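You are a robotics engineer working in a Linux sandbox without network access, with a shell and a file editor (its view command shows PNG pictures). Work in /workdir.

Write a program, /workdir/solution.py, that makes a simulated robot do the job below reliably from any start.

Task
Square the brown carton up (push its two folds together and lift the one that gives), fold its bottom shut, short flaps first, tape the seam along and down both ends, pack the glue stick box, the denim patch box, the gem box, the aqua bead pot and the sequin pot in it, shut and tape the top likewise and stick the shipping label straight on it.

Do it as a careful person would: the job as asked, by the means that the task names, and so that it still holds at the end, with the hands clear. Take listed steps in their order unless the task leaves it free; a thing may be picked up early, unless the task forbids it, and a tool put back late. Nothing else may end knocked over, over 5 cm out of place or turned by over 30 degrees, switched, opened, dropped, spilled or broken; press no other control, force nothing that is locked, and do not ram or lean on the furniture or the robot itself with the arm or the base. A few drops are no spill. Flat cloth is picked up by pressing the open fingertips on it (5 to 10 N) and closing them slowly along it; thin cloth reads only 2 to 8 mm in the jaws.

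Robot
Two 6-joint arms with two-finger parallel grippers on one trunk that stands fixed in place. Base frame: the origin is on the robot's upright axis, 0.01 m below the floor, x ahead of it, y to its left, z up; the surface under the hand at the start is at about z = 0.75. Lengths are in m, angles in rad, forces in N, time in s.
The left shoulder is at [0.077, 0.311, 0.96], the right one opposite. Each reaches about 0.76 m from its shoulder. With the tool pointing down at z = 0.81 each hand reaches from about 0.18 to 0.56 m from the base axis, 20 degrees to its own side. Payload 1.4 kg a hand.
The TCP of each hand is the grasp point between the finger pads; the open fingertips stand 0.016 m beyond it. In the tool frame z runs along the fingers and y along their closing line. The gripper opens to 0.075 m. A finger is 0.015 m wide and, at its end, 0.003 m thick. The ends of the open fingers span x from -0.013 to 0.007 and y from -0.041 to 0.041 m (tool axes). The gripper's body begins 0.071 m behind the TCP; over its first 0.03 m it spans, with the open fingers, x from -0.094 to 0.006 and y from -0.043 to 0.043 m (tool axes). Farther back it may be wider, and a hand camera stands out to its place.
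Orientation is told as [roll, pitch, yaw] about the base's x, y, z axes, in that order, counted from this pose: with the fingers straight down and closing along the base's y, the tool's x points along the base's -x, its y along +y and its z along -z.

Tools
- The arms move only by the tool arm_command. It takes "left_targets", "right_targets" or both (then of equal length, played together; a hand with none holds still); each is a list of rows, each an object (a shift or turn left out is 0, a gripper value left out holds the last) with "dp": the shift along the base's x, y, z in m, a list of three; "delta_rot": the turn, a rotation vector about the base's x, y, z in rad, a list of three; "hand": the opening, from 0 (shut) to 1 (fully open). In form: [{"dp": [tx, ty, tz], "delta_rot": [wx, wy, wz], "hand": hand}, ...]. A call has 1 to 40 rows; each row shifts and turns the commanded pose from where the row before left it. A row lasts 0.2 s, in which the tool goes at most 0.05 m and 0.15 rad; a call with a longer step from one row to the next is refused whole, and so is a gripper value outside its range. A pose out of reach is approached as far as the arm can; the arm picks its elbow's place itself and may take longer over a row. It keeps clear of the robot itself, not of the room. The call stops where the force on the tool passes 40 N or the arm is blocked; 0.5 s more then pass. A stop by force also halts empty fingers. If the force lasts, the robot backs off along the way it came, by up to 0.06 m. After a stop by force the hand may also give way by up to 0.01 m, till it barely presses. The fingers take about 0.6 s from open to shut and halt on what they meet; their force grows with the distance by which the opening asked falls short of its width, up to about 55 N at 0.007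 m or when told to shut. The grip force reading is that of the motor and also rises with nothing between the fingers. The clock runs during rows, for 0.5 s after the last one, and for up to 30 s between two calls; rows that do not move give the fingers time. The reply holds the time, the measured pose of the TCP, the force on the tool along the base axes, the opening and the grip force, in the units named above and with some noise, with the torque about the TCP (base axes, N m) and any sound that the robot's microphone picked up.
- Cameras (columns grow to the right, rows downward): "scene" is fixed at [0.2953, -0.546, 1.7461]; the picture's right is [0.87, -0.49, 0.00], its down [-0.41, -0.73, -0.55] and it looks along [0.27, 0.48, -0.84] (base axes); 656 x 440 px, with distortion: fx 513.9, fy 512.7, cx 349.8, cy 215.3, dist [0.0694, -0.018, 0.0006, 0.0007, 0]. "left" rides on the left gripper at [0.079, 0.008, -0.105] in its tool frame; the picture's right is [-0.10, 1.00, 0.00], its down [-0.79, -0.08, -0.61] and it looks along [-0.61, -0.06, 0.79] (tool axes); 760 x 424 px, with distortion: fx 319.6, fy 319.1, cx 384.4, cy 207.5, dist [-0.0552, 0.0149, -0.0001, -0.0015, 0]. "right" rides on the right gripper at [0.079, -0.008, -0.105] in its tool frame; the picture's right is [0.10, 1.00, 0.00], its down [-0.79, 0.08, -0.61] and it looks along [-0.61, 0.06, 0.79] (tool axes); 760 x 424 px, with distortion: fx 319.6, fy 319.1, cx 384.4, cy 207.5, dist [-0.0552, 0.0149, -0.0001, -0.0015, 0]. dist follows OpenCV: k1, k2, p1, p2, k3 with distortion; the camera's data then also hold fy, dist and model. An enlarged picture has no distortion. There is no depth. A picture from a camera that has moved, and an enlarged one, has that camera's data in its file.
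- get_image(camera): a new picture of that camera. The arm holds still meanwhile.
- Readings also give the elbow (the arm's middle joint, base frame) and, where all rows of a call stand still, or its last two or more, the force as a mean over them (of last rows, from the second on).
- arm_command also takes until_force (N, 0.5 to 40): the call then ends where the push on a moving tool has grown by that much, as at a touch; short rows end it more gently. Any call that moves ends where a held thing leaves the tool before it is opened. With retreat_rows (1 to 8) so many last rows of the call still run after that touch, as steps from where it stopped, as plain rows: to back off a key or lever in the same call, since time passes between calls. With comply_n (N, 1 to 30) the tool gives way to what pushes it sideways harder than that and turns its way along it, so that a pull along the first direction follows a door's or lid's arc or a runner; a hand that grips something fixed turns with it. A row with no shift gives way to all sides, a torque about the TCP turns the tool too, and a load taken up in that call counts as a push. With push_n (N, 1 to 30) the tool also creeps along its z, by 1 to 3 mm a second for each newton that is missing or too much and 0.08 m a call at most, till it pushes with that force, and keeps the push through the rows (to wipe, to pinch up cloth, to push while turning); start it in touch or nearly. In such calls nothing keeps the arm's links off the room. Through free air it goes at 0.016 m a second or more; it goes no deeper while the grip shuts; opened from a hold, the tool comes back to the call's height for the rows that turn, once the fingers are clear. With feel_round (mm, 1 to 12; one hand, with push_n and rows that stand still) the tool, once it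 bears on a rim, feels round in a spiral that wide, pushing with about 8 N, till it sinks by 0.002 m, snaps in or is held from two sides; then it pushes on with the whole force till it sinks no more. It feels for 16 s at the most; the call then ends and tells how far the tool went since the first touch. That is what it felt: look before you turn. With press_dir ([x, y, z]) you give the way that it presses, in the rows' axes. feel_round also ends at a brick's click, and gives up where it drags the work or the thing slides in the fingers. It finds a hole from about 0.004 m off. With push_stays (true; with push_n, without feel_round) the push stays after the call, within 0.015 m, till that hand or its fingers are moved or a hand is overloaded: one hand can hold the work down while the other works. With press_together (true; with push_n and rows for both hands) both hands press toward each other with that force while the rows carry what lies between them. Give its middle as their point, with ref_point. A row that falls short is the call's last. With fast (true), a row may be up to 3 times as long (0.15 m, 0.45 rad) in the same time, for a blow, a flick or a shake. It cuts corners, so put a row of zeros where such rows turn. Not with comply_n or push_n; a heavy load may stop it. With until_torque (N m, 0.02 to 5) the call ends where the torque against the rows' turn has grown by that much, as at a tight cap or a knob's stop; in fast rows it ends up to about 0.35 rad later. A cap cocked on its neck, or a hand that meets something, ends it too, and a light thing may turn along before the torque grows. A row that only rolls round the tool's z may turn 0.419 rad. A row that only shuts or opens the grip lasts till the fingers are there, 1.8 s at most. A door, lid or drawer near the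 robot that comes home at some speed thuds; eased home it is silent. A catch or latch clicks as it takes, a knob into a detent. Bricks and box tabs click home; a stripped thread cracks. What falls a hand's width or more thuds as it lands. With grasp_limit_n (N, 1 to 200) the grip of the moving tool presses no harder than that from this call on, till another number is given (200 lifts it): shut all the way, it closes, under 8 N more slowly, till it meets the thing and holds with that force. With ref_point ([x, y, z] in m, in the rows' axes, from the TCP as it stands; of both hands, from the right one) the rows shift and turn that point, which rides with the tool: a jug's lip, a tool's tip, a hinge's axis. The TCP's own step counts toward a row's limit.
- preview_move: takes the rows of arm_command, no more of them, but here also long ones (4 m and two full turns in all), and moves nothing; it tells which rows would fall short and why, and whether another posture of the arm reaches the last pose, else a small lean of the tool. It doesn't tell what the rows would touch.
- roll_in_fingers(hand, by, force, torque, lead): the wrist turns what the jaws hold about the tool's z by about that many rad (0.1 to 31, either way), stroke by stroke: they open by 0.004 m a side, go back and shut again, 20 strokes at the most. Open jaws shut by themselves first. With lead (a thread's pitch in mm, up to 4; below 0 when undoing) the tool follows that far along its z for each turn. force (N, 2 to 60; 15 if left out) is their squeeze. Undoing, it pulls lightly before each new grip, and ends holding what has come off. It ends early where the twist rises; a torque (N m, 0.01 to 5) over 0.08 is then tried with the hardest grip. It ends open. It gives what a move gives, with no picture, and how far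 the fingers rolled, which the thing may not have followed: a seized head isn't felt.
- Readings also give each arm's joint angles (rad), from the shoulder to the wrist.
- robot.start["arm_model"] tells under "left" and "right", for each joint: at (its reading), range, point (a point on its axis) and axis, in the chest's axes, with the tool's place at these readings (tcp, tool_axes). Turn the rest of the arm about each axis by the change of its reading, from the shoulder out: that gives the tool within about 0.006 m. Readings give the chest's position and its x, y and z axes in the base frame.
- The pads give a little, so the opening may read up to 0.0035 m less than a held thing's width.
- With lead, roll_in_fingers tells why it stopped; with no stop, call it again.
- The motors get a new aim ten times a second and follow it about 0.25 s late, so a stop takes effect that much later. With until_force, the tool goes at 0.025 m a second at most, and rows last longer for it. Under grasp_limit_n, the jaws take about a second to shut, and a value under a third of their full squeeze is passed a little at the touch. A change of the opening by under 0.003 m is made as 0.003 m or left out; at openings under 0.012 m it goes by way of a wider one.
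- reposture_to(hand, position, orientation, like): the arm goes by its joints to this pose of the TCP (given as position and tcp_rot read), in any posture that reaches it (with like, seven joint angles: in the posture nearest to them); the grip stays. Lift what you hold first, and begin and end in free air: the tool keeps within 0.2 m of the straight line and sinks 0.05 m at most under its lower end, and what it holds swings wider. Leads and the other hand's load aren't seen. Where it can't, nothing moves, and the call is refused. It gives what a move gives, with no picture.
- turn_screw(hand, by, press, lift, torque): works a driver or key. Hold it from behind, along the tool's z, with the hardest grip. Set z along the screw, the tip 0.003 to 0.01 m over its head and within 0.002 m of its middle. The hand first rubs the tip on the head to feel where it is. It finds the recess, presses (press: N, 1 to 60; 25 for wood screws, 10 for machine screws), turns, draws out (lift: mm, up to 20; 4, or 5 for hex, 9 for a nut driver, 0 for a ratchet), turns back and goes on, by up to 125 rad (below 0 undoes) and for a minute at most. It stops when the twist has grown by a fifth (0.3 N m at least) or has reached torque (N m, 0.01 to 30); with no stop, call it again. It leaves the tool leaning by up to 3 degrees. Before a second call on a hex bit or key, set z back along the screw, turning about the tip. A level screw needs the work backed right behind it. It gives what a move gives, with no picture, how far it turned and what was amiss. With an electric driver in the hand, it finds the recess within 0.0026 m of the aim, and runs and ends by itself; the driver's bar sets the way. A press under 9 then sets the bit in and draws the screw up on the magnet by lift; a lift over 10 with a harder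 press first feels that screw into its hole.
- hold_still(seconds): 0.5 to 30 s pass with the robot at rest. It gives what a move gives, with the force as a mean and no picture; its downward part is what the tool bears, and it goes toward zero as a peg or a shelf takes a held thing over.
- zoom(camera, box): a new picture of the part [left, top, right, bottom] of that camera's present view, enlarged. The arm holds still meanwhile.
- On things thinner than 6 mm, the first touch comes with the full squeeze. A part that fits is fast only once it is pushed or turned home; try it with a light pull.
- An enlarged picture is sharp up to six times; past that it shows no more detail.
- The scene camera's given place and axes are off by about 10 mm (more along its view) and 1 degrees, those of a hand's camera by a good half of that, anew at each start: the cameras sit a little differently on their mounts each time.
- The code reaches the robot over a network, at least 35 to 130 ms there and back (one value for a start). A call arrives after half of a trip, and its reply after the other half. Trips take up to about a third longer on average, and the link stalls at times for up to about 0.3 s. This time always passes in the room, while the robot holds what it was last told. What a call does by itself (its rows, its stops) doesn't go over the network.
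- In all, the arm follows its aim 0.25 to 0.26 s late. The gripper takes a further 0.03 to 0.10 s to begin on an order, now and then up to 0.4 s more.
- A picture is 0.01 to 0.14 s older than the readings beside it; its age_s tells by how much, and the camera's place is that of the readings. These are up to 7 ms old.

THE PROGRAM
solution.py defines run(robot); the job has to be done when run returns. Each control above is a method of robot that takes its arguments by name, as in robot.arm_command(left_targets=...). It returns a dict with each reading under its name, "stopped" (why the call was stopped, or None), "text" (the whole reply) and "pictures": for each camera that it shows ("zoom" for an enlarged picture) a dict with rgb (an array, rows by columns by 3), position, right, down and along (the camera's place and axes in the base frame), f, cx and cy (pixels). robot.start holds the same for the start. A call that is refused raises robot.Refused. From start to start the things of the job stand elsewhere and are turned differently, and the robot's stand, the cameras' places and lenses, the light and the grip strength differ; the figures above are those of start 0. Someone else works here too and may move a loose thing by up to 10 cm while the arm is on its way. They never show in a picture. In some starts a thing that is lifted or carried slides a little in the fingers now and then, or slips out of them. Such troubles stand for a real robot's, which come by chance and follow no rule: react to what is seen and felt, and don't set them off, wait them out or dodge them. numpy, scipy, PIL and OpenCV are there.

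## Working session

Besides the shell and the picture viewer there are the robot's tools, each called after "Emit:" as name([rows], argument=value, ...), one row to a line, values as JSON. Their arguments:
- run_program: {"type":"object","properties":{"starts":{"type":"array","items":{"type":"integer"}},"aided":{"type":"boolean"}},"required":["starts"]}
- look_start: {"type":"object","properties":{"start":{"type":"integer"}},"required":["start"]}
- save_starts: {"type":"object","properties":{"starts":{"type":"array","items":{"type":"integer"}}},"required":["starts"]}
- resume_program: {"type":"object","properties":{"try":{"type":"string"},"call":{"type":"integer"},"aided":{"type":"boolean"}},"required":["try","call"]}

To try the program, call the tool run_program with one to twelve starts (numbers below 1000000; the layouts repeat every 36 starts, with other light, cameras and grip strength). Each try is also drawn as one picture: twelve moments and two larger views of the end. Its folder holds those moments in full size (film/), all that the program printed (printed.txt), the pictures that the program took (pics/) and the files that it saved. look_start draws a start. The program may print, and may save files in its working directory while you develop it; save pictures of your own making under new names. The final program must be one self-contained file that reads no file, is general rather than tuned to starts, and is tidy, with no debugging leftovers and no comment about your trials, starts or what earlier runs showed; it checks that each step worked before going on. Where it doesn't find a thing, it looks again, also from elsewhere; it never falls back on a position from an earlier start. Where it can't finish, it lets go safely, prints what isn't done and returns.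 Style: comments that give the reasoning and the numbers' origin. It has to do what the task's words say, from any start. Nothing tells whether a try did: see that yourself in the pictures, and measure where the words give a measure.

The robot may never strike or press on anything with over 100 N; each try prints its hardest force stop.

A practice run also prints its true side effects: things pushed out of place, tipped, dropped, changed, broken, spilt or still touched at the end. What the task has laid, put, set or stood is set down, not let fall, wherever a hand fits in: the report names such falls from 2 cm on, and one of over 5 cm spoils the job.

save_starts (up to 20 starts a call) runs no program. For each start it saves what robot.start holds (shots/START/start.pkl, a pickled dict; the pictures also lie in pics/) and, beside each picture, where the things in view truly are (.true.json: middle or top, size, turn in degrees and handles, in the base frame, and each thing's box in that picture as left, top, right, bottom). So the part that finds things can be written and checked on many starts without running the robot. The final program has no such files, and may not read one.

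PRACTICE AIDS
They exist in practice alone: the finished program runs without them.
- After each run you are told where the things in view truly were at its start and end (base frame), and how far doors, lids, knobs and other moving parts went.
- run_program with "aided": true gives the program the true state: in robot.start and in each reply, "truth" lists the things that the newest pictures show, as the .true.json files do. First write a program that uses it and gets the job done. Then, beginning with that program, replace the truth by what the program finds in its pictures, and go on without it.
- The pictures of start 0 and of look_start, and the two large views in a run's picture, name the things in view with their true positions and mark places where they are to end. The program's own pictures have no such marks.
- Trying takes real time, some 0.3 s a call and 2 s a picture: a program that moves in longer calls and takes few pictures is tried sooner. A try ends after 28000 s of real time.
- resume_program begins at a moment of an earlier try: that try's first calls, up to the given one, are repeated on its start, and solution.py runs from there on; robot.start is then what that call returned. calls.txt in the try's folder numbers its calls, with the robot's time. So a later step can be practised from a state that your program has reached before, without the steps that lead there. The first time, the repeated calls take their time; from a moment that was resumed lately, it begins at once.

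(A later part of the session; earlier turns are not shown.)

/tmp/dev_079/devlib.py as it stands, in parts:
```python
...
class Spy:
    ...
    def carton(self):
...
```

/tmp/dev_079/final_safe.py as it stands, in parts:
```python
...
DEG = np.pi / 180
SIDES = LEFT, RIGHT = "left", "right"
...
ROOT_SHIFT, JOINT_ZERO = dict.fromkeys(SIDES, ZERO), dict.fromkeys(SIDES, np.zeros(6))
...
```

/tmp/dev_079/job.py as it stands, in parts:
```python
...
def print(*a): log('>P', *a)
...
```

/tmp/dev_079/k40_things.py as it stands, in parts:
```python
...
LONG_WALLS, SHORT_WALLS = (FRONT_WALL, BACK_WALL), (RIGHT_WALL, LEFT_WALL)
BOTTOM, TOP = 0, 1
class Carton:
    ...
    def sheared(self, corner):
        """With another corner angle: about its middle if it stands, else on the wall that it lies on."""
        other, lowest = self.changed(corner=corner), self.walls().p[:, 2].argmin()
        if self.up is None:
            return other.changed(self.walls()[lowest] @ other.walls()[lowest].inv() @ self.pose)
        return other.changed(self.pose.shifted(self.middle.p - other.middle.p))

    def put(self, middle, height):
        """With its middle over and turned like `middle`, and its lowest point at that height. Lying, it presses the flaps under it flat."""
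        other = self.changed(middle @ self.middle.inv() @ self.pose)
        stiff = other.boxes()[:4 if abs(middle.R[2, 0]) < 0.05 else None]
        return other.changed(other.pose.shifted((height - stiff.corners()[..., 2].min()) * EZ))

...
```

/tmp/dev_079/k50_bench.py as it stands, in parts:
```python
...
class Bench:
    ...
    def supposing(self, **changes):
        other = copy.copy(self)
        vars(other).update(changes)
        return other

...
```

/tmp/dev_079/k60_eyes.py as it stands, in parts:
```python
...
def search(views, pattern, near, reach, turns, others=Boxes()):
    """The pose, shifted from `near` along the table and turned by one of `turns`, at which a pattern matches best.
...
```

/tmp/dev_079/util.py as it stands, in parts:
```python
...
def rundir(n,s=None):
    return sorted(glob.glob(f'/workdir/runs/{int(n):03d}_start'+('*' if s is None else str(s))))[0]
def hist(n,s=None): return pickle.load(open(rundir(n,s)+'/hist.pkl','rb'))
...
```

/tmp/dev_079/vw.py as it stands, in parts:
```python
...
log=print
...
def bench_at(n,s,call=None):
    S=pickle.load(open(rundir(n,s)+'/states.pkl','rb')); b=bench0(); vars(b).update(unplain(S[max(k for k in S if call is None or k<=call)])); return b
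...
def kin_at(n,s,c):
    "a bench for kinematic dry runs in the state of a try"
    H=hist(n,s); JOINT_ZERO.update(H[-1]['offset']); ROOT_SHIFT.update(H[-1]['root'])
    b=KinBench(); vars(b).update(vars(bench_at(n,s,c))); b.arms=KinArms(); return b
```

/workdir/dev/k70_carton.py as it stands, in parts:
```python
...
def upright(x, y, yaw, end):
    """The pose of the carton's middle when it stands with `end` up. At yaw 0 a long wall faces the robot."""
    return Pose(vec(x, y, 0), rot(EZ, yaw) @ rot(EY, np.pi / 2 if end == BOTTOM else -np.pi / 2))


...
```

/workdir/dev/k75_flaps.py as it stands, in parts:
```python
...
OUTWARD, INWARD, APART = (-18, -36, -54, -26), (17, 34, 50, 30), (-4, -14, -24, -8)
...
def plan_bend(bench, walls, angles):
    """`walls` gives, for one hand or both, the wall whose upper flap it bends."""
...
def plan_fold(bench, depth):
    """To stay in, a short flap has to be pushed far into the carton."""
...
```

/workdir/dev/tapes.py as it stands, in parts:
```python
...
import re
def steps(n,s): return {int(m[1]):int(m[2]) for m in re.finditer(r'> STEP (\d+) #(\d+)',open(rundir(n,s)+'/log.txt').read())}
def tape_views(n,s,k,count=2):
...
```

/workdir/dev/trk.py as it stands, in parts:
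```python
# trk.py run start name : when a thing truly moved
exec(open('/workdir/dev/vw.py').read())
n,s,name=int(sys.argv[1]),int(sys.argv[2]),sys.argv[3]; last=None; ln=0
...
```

```bash
cd /workdir && cat dev/k70_carton.py
```

```text
# ----------------------------------------------------------------------------
# Squaring the carton up, carrying it and turning it over
# ----------------------------------------------------------------------------
# The right fingertip's way round the right wall's lower crease: corner angle (degrees), radius and distance outside
# the wall; the squeeze between the two folds (N); and the share of the left hand's leaning away and following that is done.
# It rises from the first touch on: if it sank, it would rock the left fold up, and then neither fold gives.
UNFOLDING = np.array([(3, 0.17, 0.01, 3, 0), (4.3, 0.17, 0.01, 16, 0), (5.3, 0.17, 0.01, 21, 0), (14, 0.169, 0.012, 20, 0),
                      (30, 0.165, 0.012, 9, 0), (48, 0.163, 0.011, 4, 0), (60, 0.161, 0.01, 2, 0), (75, 0.158, 0.008, 2, 0.35),
                      (92, 0.155, 0.006, 1, 0.75), (110, 0.155, 0.006, 1, 1), (124, 0.155, 0.006, 1, 1), (135, 0.155, 0.006, 1, 1)])
SET_TIME = 50  # s; a crease keeps 0.6 of the angle that it was bent to, and two thirds if it is held there so long
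SQUARE_ENOUGH = 68 * DEG  # the short flaps do the rest as they go in between the long ones
PINCH_FORCE, SLIDE_FORCE = 12.0, 8.0
FLAP_OPENING, FLAP_GRIP = 0.04, 25.0
SKIM_FORCE = 2.5  # keeps a fingertip down on the table
DRAG_RADIUS = 0.11  # the mean lever of the table's friction about the flat carton's middle


def plan_unfolding(bench, follow):
    """The left tip follows by that much, to get room for leaning away from the left wall as it comes over."""
    carton = bench.carton.changed(bench.carton.pose @ Pose(0.009 * EY))  # the right tip first pushes it up to the left one
    rows = UNFOLDING[UNFOLDING[:, 0] * DEG > carton.corner - 8 * DEG]
    angle, radius, outside, squeeze, done = np.vstack([rows[:1], rows[:1], rows]).T
    angle, done = angle * DEG, done - done[0]
    apart, above = np.zeros((2, len(angle)))
    apart[:2], above[0], squeeze[:2] = 0.022, 0.05, 0
    fold = carton.pose @ Pose(vec(0, LONG / 2 - follow * done, -CARD))
    right = vec(0, -LONG - apart, CARD + above - 0.003 * (apart > 0)) + apply(rot(-EX, angle), vec(0, -radius, -outside))
    along, across = fold.R[0].T[:2]
    # The right fingers lean over their fold and the left ones away from theirs, so that it is the right fold that rises.
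    cost = tilt(ATTITUDES) ** 2 + 3 * dot(ATTITUDES[..., 1], along) ** 2
    to_go = 62 * DEG - np.arctan2(-ATTITUDES[..., 2] @ across, -ATTITUDES[:, 2, 2])
    # Rubber tips jam on the table, so the left one climbs its wall a little before it goes anywhere.
    climb = 0.018 * (angle > 55 * DEG)
    left = Pose(fold @ vec(0, 0.004 - climb / np.tan(angle), above + climb), rot(-along, to_go[:, None] * done / done[-1]) @ ATTITUDES[:, None])
    right = Pose(fold @ right, ATTITUDES[:, None]) @ Pose(-TIP)
    # A hand whose command is turned from it by 0.7 rad counts as blocked; friction makes a quarter of that.
    q = arm_posture(RIGHT, right[:, 2])[0]
    bend = right[:, 2].gap(tool_pose(RIGHT, q + bearing(RIGHT, q, [(squeeze.max() * across, TIP)]) / JOINT_STIFFNESS))[:, 1]
    options = {LEFT: (left @ Pose(-TIP), cost + excess(overhang(ATTITUDES, -across), -0.17, 0.05)),
               RIGHT: (right, cost + ((overhang(ATTITUDES, across) - 0.15) / 0.05) ** 2 + excess(bend, 0.44, 0.05))}
    # Beyond 115 degrees the left wall may lean on the left hand: that takes about 1 N.
    states = [carton.changed(carton.pose @ Pose(-follow * share * EY), min(a, 115 * DEG)) for a, share in zip(angle, done)]
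    pushes = {LEFT: -np.outer(squeeze, across) - np.outer((2 + squeeze / 5) * (squeeze > 2), EZ), RIGHT: np.outer(squeeze, across)}
    score, plan = bench.weigh(options, dict.fromkeys(SIDES, 0), [state.boxes() for state in states], (CARTON, BOARD), pushes=pushes)
    return score + (follow / 0.1) ** 2, (plan, pushes, states[-1].sheared(np.pi / 2))


def square_up(bench):
    """Push the two folds together, lift the right one, and take it well past square, since the creases spring back."""
    arms = bench.arms
    if bench.carton.corner > SQUARE_ENOUGH:
        return

    def plans(bench=bench):
        return [plan_unfolding(bench, follow) for follow in (0, 0.04, 0.08)]

    def rate(bench):
        return min(score for score, _ in plans(bench))

    def wish(x, y, yaw):
        return ((x - 0.44) / 0.06) ** 2 + ((y + 0.06) / 0.1) ** 2 + ((yaw - 5) / 20) ** 2

    for enough in (3, 4, 6, 9):
        if rate(bench) < enough:
            break
        if bench.carton.is_flat:
            shove_carton(bench, rate, wish)
        else:
            bring_carton(bench, None, rate, wish)
    plan, pushes, squared = approach(bench, CARTON, "square the carton up", plans, 0)
    flat, across, squeeze = bench.carton, bench.carton.pose.R[:, 1], length(pushes[RIGHT])
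    for side, rise in bench.touch_table({side: plan[side][1] for side in (SIDES if flat.is_flat else [LEFT])}).items():
        plan[side] = plan[side].shifted(rise)
    arms.move(step_of(plan, 1), speed=0.04)
    for k, force in list(enumerate(squeeze))[2:]:
        arms.move(step_of(plan, k), speed=0.004 if force > squeeze[k - 1] > 0 else 0.06, push=step_of(pushes, k))
        if force < 2.5:
            arms.settle(LEFT, tolerance=0.004, tries=2)
        behind = [(arms.pose(side).p - arms.aim[side].p) @ across for side in SIDES]
        require(behind[0] - behind[1] < 0.032, "neither fold gives")
    bench.carton = squared
    bench.wait(SET_TIME)
    arms.move({RIGHT: [*plan[RIGHT][-2:-4:-1], plan[RIGHT][-4].shifted(-0.07 * across)]}, speed=0.08, push=dict.fromkeys(SIDES, ZERO))
    arms.move({LEFT: plan[LEFT][-1].shifted(0.025 * across + 0.04 * EZ)}, speed=0.08)
    find_carton(bench, squared.sheared(50 * DEG), flat)
    require(bench.carton.corner > SQUARE_ENOUGH, "the carton does not stay square")


def upright(x, y, yaw, end):
    """The pose of the carton's middle when it stands with `end` up. At yaw 0 a long wall faces the robot."""
    return Pose(vec(x, y, 0), rot(EZ, yaw) @ rot(EY, np.pi / 2 if end == BOTTOM else -np.pi / 2))


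def room_for_carton(bench, points):
    """How far points are from the other things. The carton strays by some 0.025 when carried or taped, and a touch would buckle the label."""
    label = FEEDER_SHAPE[1].at(bench.places[FEEDER])
    return np.minimum((bench.clutter + bench.things(bench.places)).distance(points), label.distance(points) - 0.025)


def crowding(bench, points, gap):
    """The cost of the carton, given by points all over it, having less than `gap` to the other things."""
    return excess(room_for_carton(bench, points).min(-1, initial=gap), gap, -gap / 2)


def swerve(bench, points):
    """The carton's corners swing out as it turns. The shift that best clears the `points` that it takes up midway, and the cost then."""
    shifts = vec(*grid(*[np.linspace(-0.045, 0.045, 7)] * 2), 0)
    costs = crowding(bench, points[room_for_carton(bench, points) < 0.08] + shifts[:, None], 0.014) + 10 * length(shifts)
    return shifts[costs.argmin()], costs.min()


def footing(bench, middle):
    """The cost of the carton's middle being near the table's front edge."""
    return excess((bench.edge.inv() @ middle)[..., 0], 0.1, -0.035)


def flap_grips(width):
    """Ways to take a flap in the jaws, in the flap's frame, and their costs."""
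    across, slant, face = grid(np.linspace(-1, 1, 5), np.arange(-60, 61, 10) * DEG, (-1, 1))
    grips = Pose(vec(FLAP - 0.022, across * (width / 2 - 0.038), 0), rot(EZ, slant) @ axes(-EX, face[:, None] * EY))
    return grips, 0.5 * slant**2 + 0.2 * across**2


def plan_carries(bench, goal, cost, end):
    """Scored plans for taking the carton to `goal` by an open flap at `end`, just clear of the table."""
    carton = bench.carton
    # Level fingers would bring the forearm onto the robot's body, so they take a lying carton a little from above.
    pitch = 12 * DEG * np.cross(carton.pose.R[:, 0] * (1 if end == TOP else -1), EZ)
    lifted = [carton.put(carton.middle.turned(pitch).toward(goal, share), bench.table + 0.016) for share in np.linspace(0, 1, 5)]
    points = stacked([state.pose for state in lifted])[:, None] @ carton.boxes().at(carton.pose.inv()).balls()[:, :3]
    aside, hindrance = swerve(bench, points[1:-1])
    lifted[1:-1] = [state.changed(state.pose.shifted(aside)) for state in lifted[1:-1]]
    states = [carton] * 2 + lifted + [carton.put(goal, bench.table)] * 2
    way, boxes = stacked([state.pose for state in states]), [state.boxes() for state in states]
    cost = cost + hindrance + crowding(bench, points[-1], 0.025) + footing(bench, goal.p)
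    grips, costs = flap_grips(vec(LONG, SHORT, LONG, SHORT)[:, None])
    is_open = np.broadcast_to(carton.flaps[end, :, None] < 25 * DEG, grips.shape)
    grips = (carton.pose.inv() @ carton.flap_frames()[end, :, None] @ grips[None].shifted(vec((0.05, 0), 0, 0)[:, None, None]))[:, is_open]
    strokes = way @ grips[np.r_[0, [1] * (len(way) - 2), 0], np.arange(grips.shape[1])[:, None]]
    strokes = strokes.turned(np.outer(np.arange(len(way)) < 2, pitch), strokes.p[:, 1:2])
    # The pads hold little twist, so the weight must not have a long lever about their closing line.
    lever = np.abs(dot(np.cross(stacked([state.middle for state in states]).p - strokes.p, EZ), strokes.R[..., 1])).max(1)
    plans = [bench.weigh({side: (strokes, cost + np.resize(costs, len(strokes)) + excess(lever, 0.03, 0.025))}, {side: FLAP_OPENING}, boxes, (), True) for side in SIDES]
    return [(score, (plan, states[-1])) for score, plan in plans]


def grip_flaps(bench, plan):
    """Slip the jaws over the flaps' edges and shut them. The card reads 3 mm."""
    bench.arms.settle(*plan, tolerance=0.004, tries=2)
    bench.arms.move(step_of(plan, 1), speed=0.06)
    bench.arms.jaws(dict.fromkeys(plan, 0), grasp_limit_n=FLAP_GRIP)
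    require(all(0.0015 < bench.arms.opening(side) < 0.007 for side in plan), "the jaws missed the flap")


def carry_by_flap(bench, goals, end):
    """Set the carton's middle at the best of the `goals` (poses with their costs)."""
    arms = bench.arms
    plan, carried = approach(bench, CARTON, "carry the carton", lambda: sum((plan_carries(bench, *goal, end) for goal in goals), []), FLAP_OPENING)
    (side, stroke), = plan.items()
    grip_flaps(bench, plan)
    before, bench.carton = bench.carton, carried
    arms.move({side: stroke[2:-1]}, speed=0.1)
    arms.jaws({side: FLAP_OPENING})
    arms.move({side: arms.aim[side] @ stroke[-2].inv() @ stroke[-1]}, speed=0.1)
    find_carton(bench, before)


def plan_shoves(bench, way, spot, inward):
    """Scored plans, one per hand, for pushing the flat carton's middle along `way` by a `spot` on its edge."""
    way = way[np.r_[0, 0, :len(way), -1]]
    off, above = np.zeros((2, len(way)))
    off[[0, 1, -1]], above[[0, -1]] = 0.02, 0.05
    strokes = Pose(vec(*(way @ (spot - np.outer(off, inward))).T[:2], bench.table + above), ATTITUDES[:, None]) @ Pose(-TIP)
    states = [bench.carton.put(middle, bench.table) for middle in way]
    for side in SIDES:
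        cost = tilt(ATTITUDES) ** 2
        for k in (1, -2):
            # The table's drag on the rubber tip bends the arm. If that dug the tip in, it would jam.
            ahead, q = way[k].R @ inward, arm_posture(side, strokes[:, k])[0]
            up, on = (bearing(side, q, [(force, TIP)]) / np.sqrt(JOINT_STIFFNESS) for force in (EZ, ahead))
            cost = cost + excess(dot(up, on) / dot(up, up), -0.1, 0.3) + excess(np.abs(overhang(ATTITUDES, ahead) - 0.3), 0.25, 0.35)
        score, plan = bench.weigh({side: (strokes, cost)}, {side: 0}, [state.boxes() for state in states], alone=True)
        yield score, (plan, states[-1])


def shove_carton(bench, rate, wish):
    """Push the flat carton toward a better site with one fingertip that skims the table."""
    edge, place, distance = grid(np.arange(4) * np.pi / 2, np.linspace(-0.8, 0.8, 11), np.arange(0.03, 0.16, 0.025))
    inward = rot(EZ, edge) @ EX
    spots = (HINGE[0] + FLAP, (LONG + SHORT) / 2, 0) * (place[:, None] * np.cross(EZ, inward) - inward)
    lever = np.cross(spots, inward)[:, 2:] / DRAG_RADIUS
    advance = distance[:, None] * np.linspace(0, 1, 4) / (1 + lever**2)
    turn = advance * lever / DRAG_RADIUS

    def plans():
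        middle = bench.carton.middle
        ways = middle @ Pose(apply(rot(EZ, turn / 2), inward[:, None] * advance[..., None]), rot(EZ, turn))
        points, ends = ways[:, 1:, None] @ bench.carton.boxes().at(middle.inv()).balls(0.03)[:, :3], ways[:, -1]
        costs = (wish(*ends.p.T[:2], wrap(ends.yaw, np.pi) / DEG) + footing(bench, ends.p)
                 + crowding(bench, points, 0.014).max(1) + crowding(bench, points[:, -1], 0.035))
        best = HOPELESS, None
        for k in costs.argsort()[:40]:
            cost = (costs[k] - costs.min()) / 2
            if cost + 2 > best[0]:
                break
            score, (plan, shoved) = min(plan_shoves(bench, ways[k], spots[k], inward[k]), key=lambda scored: scored[0])
            if cost + score + 2 < best[0]:
                score += min(rate(bench.supposing(carton=shoved)), 6)
                best = min(best, (cost + score, (plan, shoved)), key=lambda scored: scored[0])
        return [best]

    plan, shoved = approach(bench, CARTON, "push the flat carton", plans, 0)
    (side, rise), = bench.touch_table(step_of(plan, 1)).items()
    before, bench.carton = bench.carton, shoved
    bench.arms.move({side: plan[side][1].shifted(rise)}, speed=0.04, push={side: -SKIM_FORCE * EZ})
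    bench.arms.move({side: plan[side][2:-1].shifted(rise)}, speed=0.04)
    bench.arms.move({side: plan[side][-1]}, speed=0.06, push={side: ZERO})
    find_carton(bench, before)


def plan_slide(bench, goal, cost):
    carton = bench.carton
    shares, shape = vec(0, 0, 0, 0.33, 0.67, 1, 1), carton.boxes().at(carton.middle.inv()).balls(0.03)[:, :3]
    way = carton.middle.toward(carton.put(goal, bench.table).middle, shares)
    aside, hindrance = swerve(bench, way[3:5, None] @ shape)
    cost = cost + hindrance + crowding(bench, way[-1] @ shape, 0.014) + footing(bench, goal.p)
    way = way.shifted(np.outer(shares % 1 > 0, aside))
    states = [carton.put(middle, bench.table) for middle in way]
    # Low on a lying carton, which would shear otherwise.
    height = carton.middle.p[2] if carton.up is not None else bench.table + 0.02
    left, options = unit(way.R[..., 1] * np.sign(carton.pose.R[:, 1] @ (-0.5, 1, 0)) * (1, 1, 0)), {}
    line = vec(*way.p.T[:2], height)[:, None] + left[:, None] * np.arange(-0.25, 0.25, 0.001)[:, None]
    within = np.flatnonzero(carton.boxes().distance(line[0] + 0.002 * EZ) < 0.003)
    off, rise = 0.016 * vec(1, 1, 0, 0, 0, 0, 1)[:, None], np.outer((1, 0, 0, 0, 0, 0, 1), 0.046 * EZ)
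    for side, out, edge in zip(SIDES, (left, -left), (within[-1] - 1, within[0] + 1)):
        unfit = excess(overhang(ATTITUDES[:, None], -out[:, None]).min(1), -0.4, -0.15)
        options[side] = Pose(line[:, edge] + off * out + rise, ATTITUDES[:, None]) @ Pose(-TIP), cost / 2 + tilt(ATTITUDES) ** 2 + unfit
    pushes = {side: MIRROR[side] * SLIDE_FORCE * left * (off == 0) for side in SIDES}
    score, plan = bench.weigh(options, dict.fromkeys(SIDES, 0), [state.boxes() for state in states], (CARTON, BOARD), pushes=pushes)
    return score, (plan, pushes, states[-1])


def slide_carton(bench, goals):
    """Slide the carton to the best of the `goals`, between two fingertips on its ends."""
    arms = bench.arms
    plan, pushes, slid = approach(bench, CARTON, "slide the carton", lambda: [plan_slide(bench, *goal) for goal in goals], 0)
    arms.settle(*SIDES, tolerance=0.003, tries=2)
    before, bench.carton = bench.carton, slid
    for k in range(1, len(plan[LEFT]) - 1):
        arms.move(step_of(plan, k), speed=0.04, push=step_of(pushes, k))
        if k != 2:
            arms.settle(*SIDES, tolerance=0.003, tries=2)
    arms.press(dict.fromkeys(SIDES, ZERO))
    arms.move({side: [plan[side][-1].shifted(-0.04 * EZ), plan[side][-1]] for side in SIDES}, speed=0.05)
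    find_carton(bench, before)


def discomfort(bench, middles):
    """The cost of the carton standing with its middle at these poses, on the table."""
    points = middles[:, None] @ bench.carton.boxes().at(bench.carton.middle.inv()).balls(0.03)[:, :3]
    return crowding(bench, points, 0.035) + footing(bench, middles.p)


def choose_site(bench, posture, rate, wish):
    """The best place for the carton, its score and its discomfort. `rate` scores the work there, and sites near `wish` are tried first."""
    x, y, yaw = grid(np.arange(0.34, 0.55, 0.02), np.arange(-0.24, 0.15, 0.02), np.arange(-27, 64, 5) * DEG)
    sites = planar(x, y, 0, yaw) @ bench.carton.put(posture, bench.table).middle
    cramped, unwished = discomfort(bench, sites), wish(x, y, yaw / DEG)
    costs, doubt, best = np.minimum(unwished, np.sqrt(3 * unwished)) + cramped, np.zeros(len(sites)), (HOPELESS, None)
    for _ in range(80):
        k = (costs + doubt).argmin()
        if costs[k] + doubt[k] + 2 > best[0]:
            break
        score = rate(bench.supposing(carton=bench.carton.put(sites[k], bench.table)))
        best = min(best, (costs[k] + doubt[k] / 2 + score, sites[k], score, cramped[k]), key=lambda scored: scored[0])
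        # Its neighbours will hardly be better.
        doubt += min(score, 4) * np.exp(-(length(vec(x - x[k], y - y[k], 0.25 * (yaw - yaw[k]))) / 0.03) ** 2)
    require(best[1] is not None, "there is no room for the carton")
    return best[1:]


def wish_to_stay(bench):
    (x0, y0, _), yaw0 = bench.carton.middle.p, bench.carton.lid.yaw / DEG - 90
    return lambda x, y, yaw: ((x - x0) / 0.08) ** 2 + ((y - y0) / 0.08) ** 2 + ((yaw - yaw0) / 30) ** 2


def rate_standing_up(bench, end):
    goals = [upright(*bench.carton.middle.p[:2], yaw, end) for yaw in np.arange(0, 360, 30) * DEG]
    return min(score for goal in goals for score, _ in plan_carries(bench, goal, 0, end))


def goals_about(bench, site, detour):
    """Poses and their costs: the site, either way round, and as a detour the poses near it that the carton doesn't have already."""
    for turn, shift in itertools.product(np.arange(0, 360, 30) * DEG, (ZERO, 0.05 * EX, -0.05 * EY)):
        pose, askew = site.turned(turn * EZ).shifted(shift), abs(wrap(turn, np.pi))
        if askew + length(shift) < 0.01:
            yield pose, 0
        elif (bench.carton.put(pose, bench.table).middle.gap(bench.carton.middle) > (0.025, 0.2)).any():
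            yield pose, detour + 0.3 * askew


def bring_carton(bench, end, rate, wish):
    """Get the carton to where the work ahead can be done: carried by a flap with `end` up, or if that is None, slid as it is."""
    if end is not None and bench.carton.flaps[end].min() > 25 * DEG:
        end = None
    if end not in (None, bench.carton.up) and rate_standing_up(bench, end) > 3:
        bring_carton(bench, None, lambda there: rate_standing_up(there, end), lambda x, y, yaw: ((x - 0.46) / 0.06) ** 2 + ((y + 0.04) / 0.1) ** 2 + ((yaw - 21) / 20) ** 2)
    middle = bench.carton.middle
    posture = Pose(R=rot(EZ, np.arctan(middle.R[0, 1] / middle.R[1, 1])) @ middle.R) if end is None else upright(0, 0, 0, end)
    site, score, cramped = choose_site(bench, posture, rate, wish)
    aim = site
    # What the wrist can't do in one go is done by way of another pose, the less readily the more often.
    for detour in (1.5, 3, 6, 12, None):
        if end in (None, bench.carton.up) and rate(bench) + discomfort(bench, bench.carton.middle[None]) < score + cramped + (detour or 12) ** 0.7:
            return
        require(detour, "the carton can't be brought to where the hands reach it")
        if end is None:
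            slide_carton(bench, [(site, 0), (bench.carton.middle.toward(site, 0.5), detour + cramped)])
        else:
            carry_by_flap(bench, list(goals_about(bench, aim, detour + cramped)), end)
            # It sags in the hand and lands some millimetres off, in much the same way each time.
            miss = (site.p - bench.carton.middle.p) * (1, 1, 0)
            aim = aim.shifted(0.6 * miss * (length(miss) < 0.03))


def plan_roll(bench, wall, shift, turn):
    """Scored plan for rolling the upturned carton onto a long `wall`, to end shifted and turned about the vertical."""
    carton, start = bench.carton, bench.carton.middle
    way_round = 1 if wall == BACK_WALL else -1
    shape, axis = carton.boxes().at(start.inv()), start.R[:, 1] * way_round
    edge, hinge = vec(HINGE[0] + FLAP, 0, way_round * (SHORT / 2 + CARD)), vec(-0.022, 0, -way_round * 0.06)
    end = carton.put(start.turned(axis * np.pi / 2).turned(turn * EZ).shifted(shift), bench.table).middle
    # Held there, it hangs tipped by some 30 degrees. Once it is well past the dead point of 43, its edge slides back.
    early = end.shifted(-0.055 * end.R[:, 0])
    landing = early.turned(np.outer(vec(-60, -40, -19) * DEG, rot(EZ, turn) @ axis), early @ edge)
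    hanging = start.turned(30 * DEG * axis, start @ hinge)
    hanging = hanging.shifted((bench.table + 0.04 - (hanging @ edge)[2]) * EZ)  # the pressing wrists sag by up to that much
    way = stacked([start, start, hanging, landing[0].shifted(0.04 * EZ), *landing, end, end])
    cost = (crowding(bench, way[2:, None] @ shape.balls()[:, :3], 0.025).max() + footing(bench, early @ edge + 0.05 * EX)
            + footing(bench, end.p) + turn**2)
    gaps = np.r_[0.035, np.zeros(len(way) - 2), 0.035]
    turned = rot(EZ, turn * (np.arange(len(way)) > 2) * vec(0, 0.5, 1)[:, None, None]) @ ATTITUDES[:, None]
    turned = turned.reshape(-1, len(way), 3, 3)
    options, inward = {}, {}
    for side, short in carton.left_to_right(SHORT_WALLS).items():
        out = 1 if short == LEFT_WALL else -1
        inward[side] = -out * way.R[..., 1]
        tips = Pose(way @ (hinge + out * vec(0, LONG / 2 + CARD + gaps, 0)), turned)
        options[side] = tips @ Pose(-TIP), cost / 2 + 3 * (1 - dot(turned[..., 2], inward[side]).min(-1))
    pushes = {side: PINCH_FORCE * inward[side] * (gaps == 0)[:, None] for side in SIDES}
    score, plan = bench.weigh(options, dict.fromkeys(SIDES, 0), [shape.at(pose) for pose in way], pushes=pushes)
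    lying = carton.put(end, bench.table)
    if score < HOPELESS:  # from there it has to be stood up by a flap
        score += min(rate_standing_up(bench.supposing(carton=lying), TOP), 3)
    return score, (plan, pushes, lying)


def plan_rolls(bench):
    middle, yaw = bench.carton.middle.p, bench.carton.lid.yaw - np.pi / 2
    far = max(LONG_WALLS, key=lambda wall: bench.carton.walls().p[wall, 0])
    return [plan_roll(bench, far, vec(x - middle[0], y, 0), to * DEG - yaw) for x, y, to in zip(*grid((0.45, 0.5), (-0.03, 0.02), (0, 25)))]


def rate_rolling(bench):
    return min(score for score, _ in plan_rolls(bench))


def roll_over(bench):
    """Two shut fingertips on the short walls make a hinge, by which the carton is rolled over its lower edge."""
    arms = bench.arms
    if bench.carton.up != BOTTOM:
        return
    if rate_rolling(bench) > 5:
        bring_carton(bench, None, rate_rolling, lambda x, y, yaw: ((x - 0.45) / 0.04) ** 2 + (y / 0.06) ** 2 + ((yaw - 38) / 15) ** 2)
    plan, pushes, lying = approach(bench, CARTON, "turn the carton over", lambda: plan_rolls(bench), 0)
    arms.settle(*SIDES, tolerance=0.004, tries=2)
    arms.move(step_of(plan, 1), speed=0.04)
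    bench.carton = lying
    for k in range(1, len(plan[LEFT]) - 1):
        arms.move(step_of(plan, k), speed=0.05, push=step_of(pushes, k))
    arms.press(dict.fromkeys(SIDES, ZERO))
    arms.move(step_of(plan, -1), speed=0.06)
    find_carton(bench)
    require(bench.carton.up != BOTTOM, "the carton fell back")
```

```bash
cd /workdir && cat dev/k75_flaps.py
```

```text
# ----------------------------------------------------------------------------
# Folding the flaps
# ----------------------------------------------------------------------------
# Angles in degrees through which the jaws lead a flap. It stays at about the last.
OUTWARD, INWARD, APART = (-18, -36, -54, -26), (17, 34, 50, 30), (-4, -14, -24, -8)
HOLD_FORCE = 12.0  # keeps the long flaps down


def plan_bend(bench, walls, angles):
    """`walls` gives, for one hand or both, the wall whose upper flap it bends."""
    carton, end = bench.carton, bench.carton.up
    states = [carton] * 2 + [carton.changed(flaps={(end, tuple(walls.values())): angle * DEG}) for angle in (*angles, angles[-1])]
    if angles[0] > 0:  # the flap's edges then square the carton
        states[3:] = [state.sheared(np.clip(state.corner, 86 * DEG, 94 * DEG)) for state in states[3:]]
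    grips, cost = flap_grips(LONG if FRONT_WALL in walls.values() else SHORT)
    off = vec(np.r_[0.045, np.zeros(len(states) - 2), 0.045], 0, 0)
    options = {side: (stacked([state.flap_frames()[end, wall] for state in states]) @ grips[:, None].shifted(off), cost) for side, wall in walls.items()}
    score, plan = bench.weigh(options, dict.fromkeys(walls, FLAP_OPENING), [state.boxes() for state in states], alone=True)
    return score, (plan, states[-1])


def bend_flaps(bench, choices, angles):
    """Bend flaps in the jaws, which neither shoves nor shears the carton."""
    arms = bench.arms
    plan, bent = approach(bench, CARTON, "bend a flap", lambda: [plan_bend(bench, walls, angles) for walls in choices], FLAP_OPENING)
    grip_flaps(bench, plan)
    bench.carton = bent
    # The crease's moment would lift that end of the carton with about 1 N.
    arms.move(step_of(plan, 2), speed=0.04, push=dict.fromkeys(plan, -3 * (angles[0] > 0) * EZ))
    arms.move({side: stroke[3:-2] for side, stroke in plan.items()}, speed=0.04)
    arms.move(step_of(plan, -2), speed=0.04, push=dict.fromkeys(plan, ZERO))
    arms.jaws(dict.fromkeys(plan, FLAP_OPENING))
    arms.move(step_of(plan, -1), speed=0.1)
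    find_carton(bench)


def flap_pushes(frames):
    """Ways for shut fingertips to follow a flap's outer face through its `frames`, and their costs."""
    follow = frames[-1].turn_to(frames) * vec(0, 0.3)[:, None, None, None]
    turned = (rot(follow) @ ATTITUDES[:, None]).reshape(-1, len(frames), 3, 3)
    strokes = Pose(frames @ (0.064, 0, -CARD / 2), turned) @ Pose(-TIP)
    facing = dot(turned[..., 2], frames.R[..., 2])
    return strokes, 1 - facing.mean(-1) + excess(facing[:, -1], 0.5, -0.15)  # fingers that lie along it would end on the rim


def plan_fold(bench, depth):
    """To stay in, a short flap has to be pushed far into the carton."""
    carton, end = bench.carton.sheared(np.pi / 2), bench.carton.up
    angles = np.linspace(carton.flaps[end, SHORT_WALLS], depth, 7)
    states = [carton.changed(flaps={(end, SHORT_WALLS): pair}) for pair in (angles[0] - 22 * DEG, *angles)]
    frames = {side: stacked([state.flap_frames()[end, wall] for state in states]) for side, wall in carton.left_to_right(SHORT_WALLS).items()}
    boxes = [state.boxes() for state in states[1:2] + states[1:]]
    pushes = {side: vec(0, 0, 2, 3, 4, 4.5, 5, 6)[:, None] * frames[side].R[..., 2] for side in SIDES}  # the crease yields at 4.8 N
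    score, plan = bench.weigh({side: flap_pushes(frames[side]) for side in SIDES}, dict.fromkeys(SIDES, 0), boxes, pushes=pushes)
    return score, (plan, pushes, carton.changed(flaps={(end, SHORT_WALLS): 85 * DEG}))


def fold_pair(bench, depth):
    """Fold both short flaps at once, so that the two pushes cancel and the carton stays where it is."""
    arms = bench.arms
    plan, pushes, folded = approach(bench, CARTON, "fold the short flaps", lambda: [plan_fold(bench, depth)], 0)
    before = bench.carton
    for k in range(1, len(plan[LEFT])):
        arms.move(step_of(plan, k), speed=0.06, push=step_of(pushes, k))
        if k > 1 and sum((arms.aim[side].p - arms.pose(side).p) @ unit(pushes[side][k]) for side in SIDES) > 0.035:
            break  # a long flap is in their way
    else:
        bench.carton = folded
        bench.wait(30)
    arms.move({side: plan[side][k:0:-1] for side in SIDES}, speed=0.1, push=dict.fromkeys(SIDES, ZERO))
    find_carton(bench, before)


def near_and_far(carton):
    return sorted(LONG_WALLS, key=lambda wall: -carton.walls().p[wall] @ carton.lid.R[:, 1])


def shutting(carton, wall, side, count, bracing):
    """The carton's states as a hand shuts a long flap and presses it down, that hand's ways, and both hands' pushes.

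    The other hand has hold of the carton, bears down on it with the force `bracing` and pushes back.
    """
    angles = np.linspace(carton.flaps[carton.up, wall], 89 * DEG, count)
    states = [carton.changed(flaps={(carton.up, wall): angle}) for angle in np.r_[angles[0] - 25 * DEG, angles, angles[-1]]]
    frames = stacked([state.flap_frames()[carton.up, wall] for state in states])
    push = np.r_[0, 0, 4, [7.5] * (count - 2), HOLD_FORCE][:, None] * frames.R[..., 2]  # the crease yields at 7.5 N
    return states[1:2] + states[1:], flap_pushes(frames), {side: push, OTHER[side]: push * (-0.9, -0.9, 0) - bracing * EZ}


def plan_tuck(bench):
    """The left jaws start the far long flap, while the right tip holds its short flap down: 10 degrees proud, it would jam."""
    end, (near, wall), short = bench.carton.up, near_and_far(bench.carton), bench.carton.left_to_right(SHORT_WALLS)[RIGHT]
    carton = bench.carton.changed(flaps={(end, short): 95 * DEG})
    states = [carton] * 2 + [carton.changed(flaps={(end, wall): max(angle * DEG, carton.flaps[end, wall])}) for angle in (18, 36)]
    grips, cost = flap_grips(LONG)
    folds = stacked([state.flap_frames()[end, wall] for state in states]) @ grips[:, None].shifted(np.outer((0.045, 0, 0, 0), EX))
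    # The grip has to leave the right hand room for shutting the near flap next.
    later, (ways, costs), pushes = shutting(states[-1], near, RIGHT, 4, 3)
    score, plan = bench.weigh({LEFT: (folds[:, np.r_[0:4, [3] * 6]], cost), RIGHT: (ways[:, np.r_[[0] * 4, 0:6]], costs)}, {LEFT: 0.02, RIGHT: 0},
                              [state.boxes() for state in states + later], pushes={side: np.pad(push, ((4, 0), (0, 0))) for side, push in pushes.items()})
    across, attitude = grid((-0.04, -0.025, 0.025, 0.04), range(len(ATTITUDES)))
    tips = carton.flap_frames()[end, short] @ vec(0.052, across[:, None], -CARD / 2)
    # The tip comes and goes more steeply than it points, to pass well over the crease and inside the long flaps' rims.
    way_in = apply(carton.lid.R, np.minimum(ATTITUDES[attitude, None, :, 2] @ carton.lid.R * (1, 0.5, 1), (1, 1, -0.55)))
    holds = Pose(tips - vec(0.11, 0, 0, 0, 0.055, 0.11)[:, None] * way_in, ATTITUDES[attitude, None]) @ Pose(-TIP)
    order = np.r_[0:4, 3, 3]
    more, plan = bench.weigh({LEFT: (plan[LEFT][None, order], 0), RIGHT: (holds, 0.3 * tilt(ATTITUDES[attitude]) ** 2)},
                             {LEFT: 0.02, RIGHT: 0}, [states[k].boxes() for k in order])
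    return max(score, more), (plan, states[-1])


def shut_flap(bench, wall, side):
    """Push a long flap shut and keep it pressed down."""
    arms = bench.arms
    states, ways, pushes = shutting(bench.carton, wall, side, 13, -arms.push[OTHER[side]][2])
    plan = bench.choose("shut a long flap", {side: ways}, {side: 0}, [state.boxes() for state in states], pushes=pushes)
    bench.travel(step_of(plan, 0), {side: 0})
    for k in range(1, len(states) - 1):
        arms.move(step_of(plan, k), speed=0.05, push=step_of(pushes, k))
        # A tip that trails slides toward the crease, where it needs ever more force.
        if k < len(states) - 3:
            arms.settle(side, tolerance=0.004, tries=2)
        require(length(arms.pose(side).p - arms.aim[side].p) < 0.018, "the fingertip slid off its place on a long flap")
    arms.press({side: -HOLD_FORCE * EZ})
    bench.carton = states[-1]


def fold_long_flaps(bench):
    arms, end = bench.arms, bench.carton.up
    plan, tucked = approach(bench, CARTON, "fold a long flap", lambda: [plan_tuck(bench)], {LEFT: FLAP_OPENING, RIGHT: 0})
    before, (near, far) = bench.carton, near_and_far(bench.carton)
    arms.move({RIGHT: plan[RIGHT][1]}, speed=0.05, push={RIGHT: -1.5 * EZ})
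    grip_flaps(bench, {LEFT: plan[LEFT]})
    arms.move({LEFT: plan[LEFT][2:4]}, speed=0.04, push={LEFT: -3 * EZ})
    arms.move({RIGHT: plan[RIGHT][-1]}, speed=0.1, push={RIGHT: ZERO})
    bench.carton = tucked
    shut_flap(bench, near, RIGHT)
    arms.move({LEFT: plan[LEFT][2]}, speed=0.05, push={LEFT: ZERO})
    arms.jaws({LEFT: FLAP_OPENING})
    bench.carton = bench.carton.changed(flaps={(end, far): max(16 * DEG, before.flaps[end, far])})
    arms.move({LEFT: plan[LEFT][2].shifted(0.05 * bench.carton.flap_frames().R[end, far, :, 0])}, speed=0.1)
    shut_flap(bench, far, LEFT)
    bench.wait(20)
    bench.carton = before.changed(flaps={(end, LONG_WALLS): 53 * DEG})
    arms.move({side: arms.aim[side].shifted(0.065 * EZ - 0.03 * before.walls().R[wall, :, 2])
               for side, wall in zip(SIDES, (far, near))}, speed=0.06, push=dict.fromkeys(SIDES, ZERO))
    find_carton(bench, before)
```

```bash
cd /workdir && python3 - <<'E'
import cv2,glob,os,numpy as np
f=sorted(glob.glob('/workdir/runs/082_start3011/pics/*_left.png'),key=lambda p:int(os.path.basename(p).split('_')[0]))
f=[p for p in f if 230<int(os.path.basename(p).split('_')[0])<640]
print(len(f)); f=f[::max(1,len(f)//24+ (len(f)%24>0))]
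out=[]
for p in f:
    c=cv2.resize(cv2.imread(p)[:360,140:630][::-1,::-1],(180,132),interpolation=cv2.INTER_AREA); cv2.putText(c,os.path.basename(p).split('_')[0],(3,128),0,.45,(0,0,255),2); out.append(c)
out+=[0*out[0]]*(-len(out)%8)
cv2.imwrite('/workdir/dev/m.png',np.vstack([np.hstack(out[k:k+8]) for k in range(0,len(out),8)]))
E
sed -n '/^def approach/,/^def [a-z_]*(/p' dev/k65_find.py | head -40; grep -n "bend_flaps\|plan_bend" dev/k85_pack.py; sed -n '/def decide/,/def travel/p' dev/k50_bench.py | head -30
```

```text
35
def approach(bench, name, what, make_plans, opening):
    """Choose a plan and bring the hands to its start; anew if the thing has been moved by the time they are there."""
    scores = []
    for look_again in (True, True, False):
        plans = make_plans()
        scores.append(min(score for score, _ in plans))
        require(scores[-1] < scores[0] + 4, f"the {name} has got to where it is hard to reach")
        plan, *details = bench.decide(what, plans)
        bench.travel({side: REST[side] for side in SIDES if side not in plan})
        bench.travel(step_of(plan, 0), opening if isinstance(opening, dict) else dict.fromkeys(plan, opening))
        if not (look_again and has_moved(bench, name, [side for side in plan if side not in bench.held])):
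            return plan, *details
77:    score, (_, bent) = plan_bend(bench, bench.carton.left_to_right(SHORT_WALLS), OUTWARD)
179:        bend_flaps(bench, [bench.carton.left_to_right(SHORT_WALLS)], OUTWARD)
    def decide(self, what, plans):
        score, plan = min(plans, key=lambda scored: scored[0])
        if score >= HOPELESS:
            raise Failed(f"there is no way to {what}")
        return plan

    def choose(self, what, *args, **kwargs):
        return self.decide(what, [self.weigh(*args, **kwargs)])

    def travel(self, goals, widths=None):
```

View /workdir/dev/m.png

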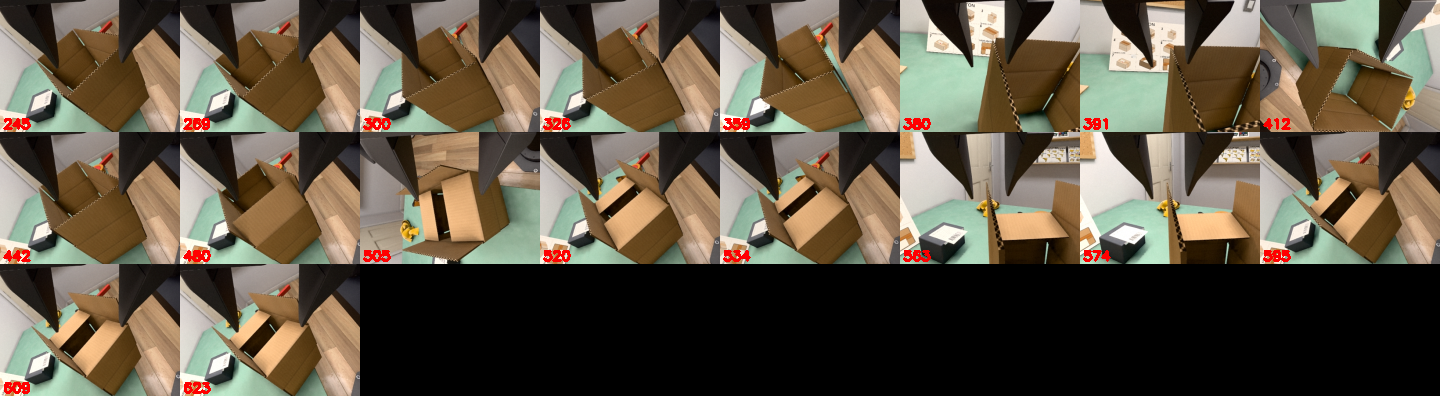

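```bash
cd /workdir && dev/X 80 239 3 | head -14; OMP_NUM_THREADS=1 timeout 500 python3 - <<'E'
exec(open('/workdir/dev/vw.py').read())
import re
n,s=80,239
txt=open(rundir(n,s)+'/log.txt').read()
st=int(re.search(r'> STEP 3 #(\d+)',txt)[1])
H=hist(n,s); JOINT_ZERO.update(H[-1]['offset']); ROOT_SHIFT.update(H[-1]['root'])
b=kin_at(n,s,st)
for x,y,yaw in [(.44,-.08,28),(.44,-.08,43),(.44,-.04,48),(.44,-.02,53),(.42,-.08,43),(.42,-.04,48),(.40,-.08,43),(.40,-.04,48),(.42,-.14,33),(.40,-.14,33),(.40,-.2,23),(.46,0,53),(.48,.06,58),(.42,-.08,18),(.40,-.08,18),(.38,-.08,28)]:
    c=b.carton.sheared(80*DEG).put(upright(x,y,yaw*DEG,BOTTOM),b.table); t=b.supposing(carton=c); t0=time.time()
    print(x,y,yaw,'in',[round(min(plan_bend(t,{k:w},INWARD)[0] for k in SIDES),1) for w in SHORT_WALLS],'%.1fs'%(time.time()-t0),'apart',round(min(plan_bend(t,dict(zip(SIDES,LONG_WALLS[::o])),APART)[0] for o in(1,-1)),1),'one',[round(min(plan_bend(t,{k:w},APART)[0] for k in SIDES),1) for w in LONG_WALLS],'fold',round(plan_fold(t,125*DEG)[0],1))
E
```

```text
> STEP 3 #157 t=313
> #173 C (.458,-.073,44) up0 c80 0,-0,0,0 -1,-0,-2,1 | moved d[-2 7 1] r1 c-1 f6@0 
> #191 C (.451,-.067,44) up0 c86 -2,22,-1,0 -1,-0,-2,1 | moved d[-10 5 1] r0 c0 f-8@1 
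> #210 C (.456,-.071,45) up0 c87 -1,22,-1,22 -1,-0,-2,1 | moved d[0 -3 1] r0 c1 f-8@3 
> #221 C (.456,-.071,45) up0 c87 -1,22,-1,22 -1,-0,-2,1 | moved d[-4 1 1] r1 c1 f3@0 
> #221 has_moved carton
> #232 C (.456,-.071,45) up0 c87 -1,22,-1,22 -1,-0,-2,1 | moved d[-5 2 1] r0 c1 f-6@0 
> #232 has_moved carton
> #247 C (.453,-.076,41) up0 c87 -1,22,-1,22 -1,-0,-2,1 | moved d[-7 4 1] r2 c1 f-6@0 
> #258 C (.453,-.076,41) up0 c87 -1,22,-1,22 -1,-0,-2,1 | moved d[-5 2 1] r1 c1 f-6@0 
> #258 has_moved carton
> #269 C (.453,-.076,41) up0 c87 -1,22,-1,22 -1,-0,-2,1 | moved d[-5 1 1] r1 c1 f-6@0 
> #269 has_moved carton
> #284 C (.461,-.080,42) up0 c87 -1,22,-1,22 -1,-0,-2,1 | moved d[-1 2 1] r1 c2 f-6@0 Traceback (most recent call last):
  File "<stdin>", line 7, in <module>
  File "<string>", line 93, in kin_at
NameError: name 'KinBench' is not defined
```

```bash
cd /workdir && OMP_NUM_THREADS=1 timeout 500 python3 - <<'E'
exec(open('/workdir/dev/vw.py').read())
import re
n,s=80,239
txt=open(rundir(n,s)+'/log.txt').read()
st=int(re.search(r'> STEP 3 #(\d+)',txt)[1])
H=hist(n,s); JOINT_ZERO.update(H[-1]['offset']); ROOT_SHIFT.update(H[-1]['root'])
b=bench_at(n,s,st)
for x,y,yaw in [(.44,-.08,28),(.44,-.08,43),(.44,-.04,48),(.44,-.02,53),(.42,-.08,43),(.42,-.04,48),(.40,-.08,43),(.40,-.04,48),(.42,-.14,33),(.40,-.14,33),(.40,-.2,23),(.46,0,53),(.48,.06,58),(.42,-.08,18),(.40,-.08,18),(.38,-.08,28)]:
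    c=b.carton.sheared(80*DEG).put(upright(x,y,yaw*DEG,BOTTOM),b.table); t=b.supposing(carton=c); t0=time.time()
    print(x,y,yaw,'in',[float(round(min(plan_bend(t,{k:w},INWARD)[0] for k in SIDES),1)) for w in SHORT_WALLS],'%.1fs'%(time.time()-t0),'apart',round(min(plan_bend(t,dict(zip(SIDES,LONG_WALLS[::o])),APART)[0] for o in(1,-1)),1),'one',[float(round(min(plan_bend(t,{k:w},APART)[0] for k in SIDES),1)) for w in LONG_WALLS],'fold',round(plan_fold(t,125*DEG)[0],1))
E
sed -n '/^def has_moved/,/^def approach/p' dev/k65_find.py
```

```text
def has_moved(bench, name, sides):
    """Look from where the hands are whether a thing is still in its place, and find it again if not."""
    views = bench.views(*sides)
    if name == CARTON:
        # From so near little of the outline shows, much of it in shade, so another place counts only if it fits clearly better.
        (_, staying), (seen, moving) = [fit_carton(bench, views, bench.carton, leeway, CARDBOARD | DARK) for leeway in (0.06, 1)]
        if staying > 0.45 and (moving < staying + 0.05 or (bench.carton.middle.gap(seen.middle) < (0.012, 0.1)).all()):
            return False
        find_carton(bench)
        return True
    before = bench.places[name]
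    if not locate(bench, [name], views, before):
        find(bench, name, before.p)
        return True
    return (before.gap(bench.places[name]) > (0.004, 0.06)).any()


def approach(bench, name, what, make_plans, opening):Traceback (most recent call last):
  File "<stdin>", line 10, in <module>
  File "<stdin>", line 10, in <genexpr>
  File "/workdir/dev/k75_flaps.py", line 20, in plan_bend
    score, plan = bench.weigh(options, dict.fromkeys(walls, FLAP_OPENING), [state.boxes() for state in states], alone=True)
                  ~~~~~~~~~~~^^^^^^^^^^^^^^^^^^^^^^^^^^^^^^^^^^^^^^^^^^^^^^^^^^^^^^^^^^^^^^^^^^^^^^^^^^^^^^^^^^^^^^^^^^^^^^
  File "/workdir/dev/k50_bench.py", line 94, in weigh
    openings, pushes = {**self.arms.width, **openings}, {**self.arms.push, **dict(pushes)}
                                                           ^^^^^^^^^^^^^^
AttributeError: 'FakeArms' object has no attribute 'push'
```

```bash
cd /workdir && sed -n 88,98p dev/vw.py | cut -c1-220; grep -n "class KinBench\|__main__\|^exec\|sys.argv" dev/sim.py
```

```text
    if e['kind']=='carton': b.carton=unplain(e['got'])
    return b
def kin_at(n,s,c):
    "a bench for kinematic dry runs in the state of a try"
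    H=hist(n,s); JOINT_ZERO.update(H[-1]['offset']); ROOT_SHIFT.update(H[-1]['root'])
    b=KinBench(); vars(b).update(vars(bench_at(n,s,c))); b.arms=KinArms(); return b
2:exec(open('/workdir/dev/vw.py').read())
14:class KinBench(Bench):
30:exec(open('/workdir/dev/stubs.py').read())
35:if __name__=='__main__':
36:  a,z=map(int,sys.argv[1].split(','))
37:  for s in map(int,sys.argv[2:]):
```

```bash
cd /workdir && OMP_NUM_THREADS=1 timeout 500 python3 - <<'E'
__name__='x'
exec(open('/workdir/dev/sim.py').read())
import re
n,s=80,239
txt=open(rundir(n,s)+'/log.txt').read()
st=int(re.search(r'> STEP 3 #(\d+)',txt)[1])
b=kin_at(n,s,st)
for x,y,yaw in [(.44,-.08,28),(.44,-.08,43),(.458,-.073,44),(.47,-.07,44),(.44,-.04,48),(.44,-.02,53),(.42,-.08,43),(.40,-.04,48),(.42,-.14,33),(.40,-.2,23),(.46,0,53),(.48,.06,58),(.40,-.08,18)]:
    c=b.carton.sheared(80*DEG).put(upright(x,y,yaw*DEG,BOTTOM),b.table); t=b.supposing(carton=c); t0=time.time()
    print(x,y,yaw,'in',[float(round(min(plan_bend(t,{k:w},INWARD)[0] for k in SIDES),1)) for w in SHORT_WALLS],'%.1fs'%(time.time()-t0),'apart',round(min(plan_bend(t,dict(zip(SIDES,LONG_WALLS[::o])),APART)[0] for o in(1,-1)),1),'one',[float(round(min(plan_bend(t,{k:w},APART)[0] for k in SIDES),1)) for w in LONG_WALLS],'fold',round(plan_fold(t,125*DEG)[0],1))
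E
for f in runs/07[89]_*/log.txt runs/080_*/log.txt; do echo -n "$(echo $f | sed 's/.*start//;s/.log.txt//'):$(grep -c 'has_moved carton' $f) "; done
```

```text
0.44 -0.08 28 in [0.5, 0.3] 0.1s apart 0.6 one [0.1, 0.4] fold 0.5
0.44 -0.08 43 in [0.5, 0.2] 0.1s apart 0.4 one [0.1, 0.3] fold 0.8
0.458 -0.073 44 in [0.8, 0.2] 0.1s apart 0.4 one [0.1, 0.4] fold 0.8
0.47 -0.07 44 in [1.0, 0.2] 0.1s apart 0.4 one [0.1, 0.4] fold 0.8
0.44 -0.04 48 in [0.9, 0.2] 0.1s apart 0.3 one [0.1, 0.3] fold 0.8
0.44 -0.02 53 in [1.0, 0.2] 0.1s apart 0.3 one [0.1, 0.2] fold 7.4
0.42 -0.08 43 in [0.5, 0.2] 0.1s apart 0.4 one [0.1, 0.3] fold 0.8
0.4 -0.04 48 in [0.5, 0.2] 0.1s apart 0.3 one [0.1, 0.2] fold 0.8
0.42 -0.14 33 in [0.5, 0.2] 0.1s apart 0.6 one [0.1, 0.4] fold 0.6
0.4 -0.2 23 in [0.5, 0.2] 0.1s apart 0.8 one [0.3, 0.6] fold 0.6
0.46 0 53 in [1.2, 0.4] 0.1s apart 0.3 one [0.1, 0.3] fold 8.8
0.48 0.06 58 in [2.4, 1.9] 0.1s apart 0.5 one [0.1, 0.2] fold 13.1
0.4 -0.08 18 in [0.5, 0.5] 0.1s apart 0.5 one [0.1, 0.6] fold 0.4
1008:11 1009:3 1010:4 1012:5 1013:0 1014:3 1015:4 1023:7 1032:1 1065:2 112:0 131:5 1008:5 1012:5 1016:2 1018:2 1019:3 1021:4 1022:3 1023:11 1024:7 1025:0 1027:4 1065:0 1018:3 1019:0 1021:4 1023:2 217:3 220:2 225:5 227:0 231:4 237:1 239:10 242:2 
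```

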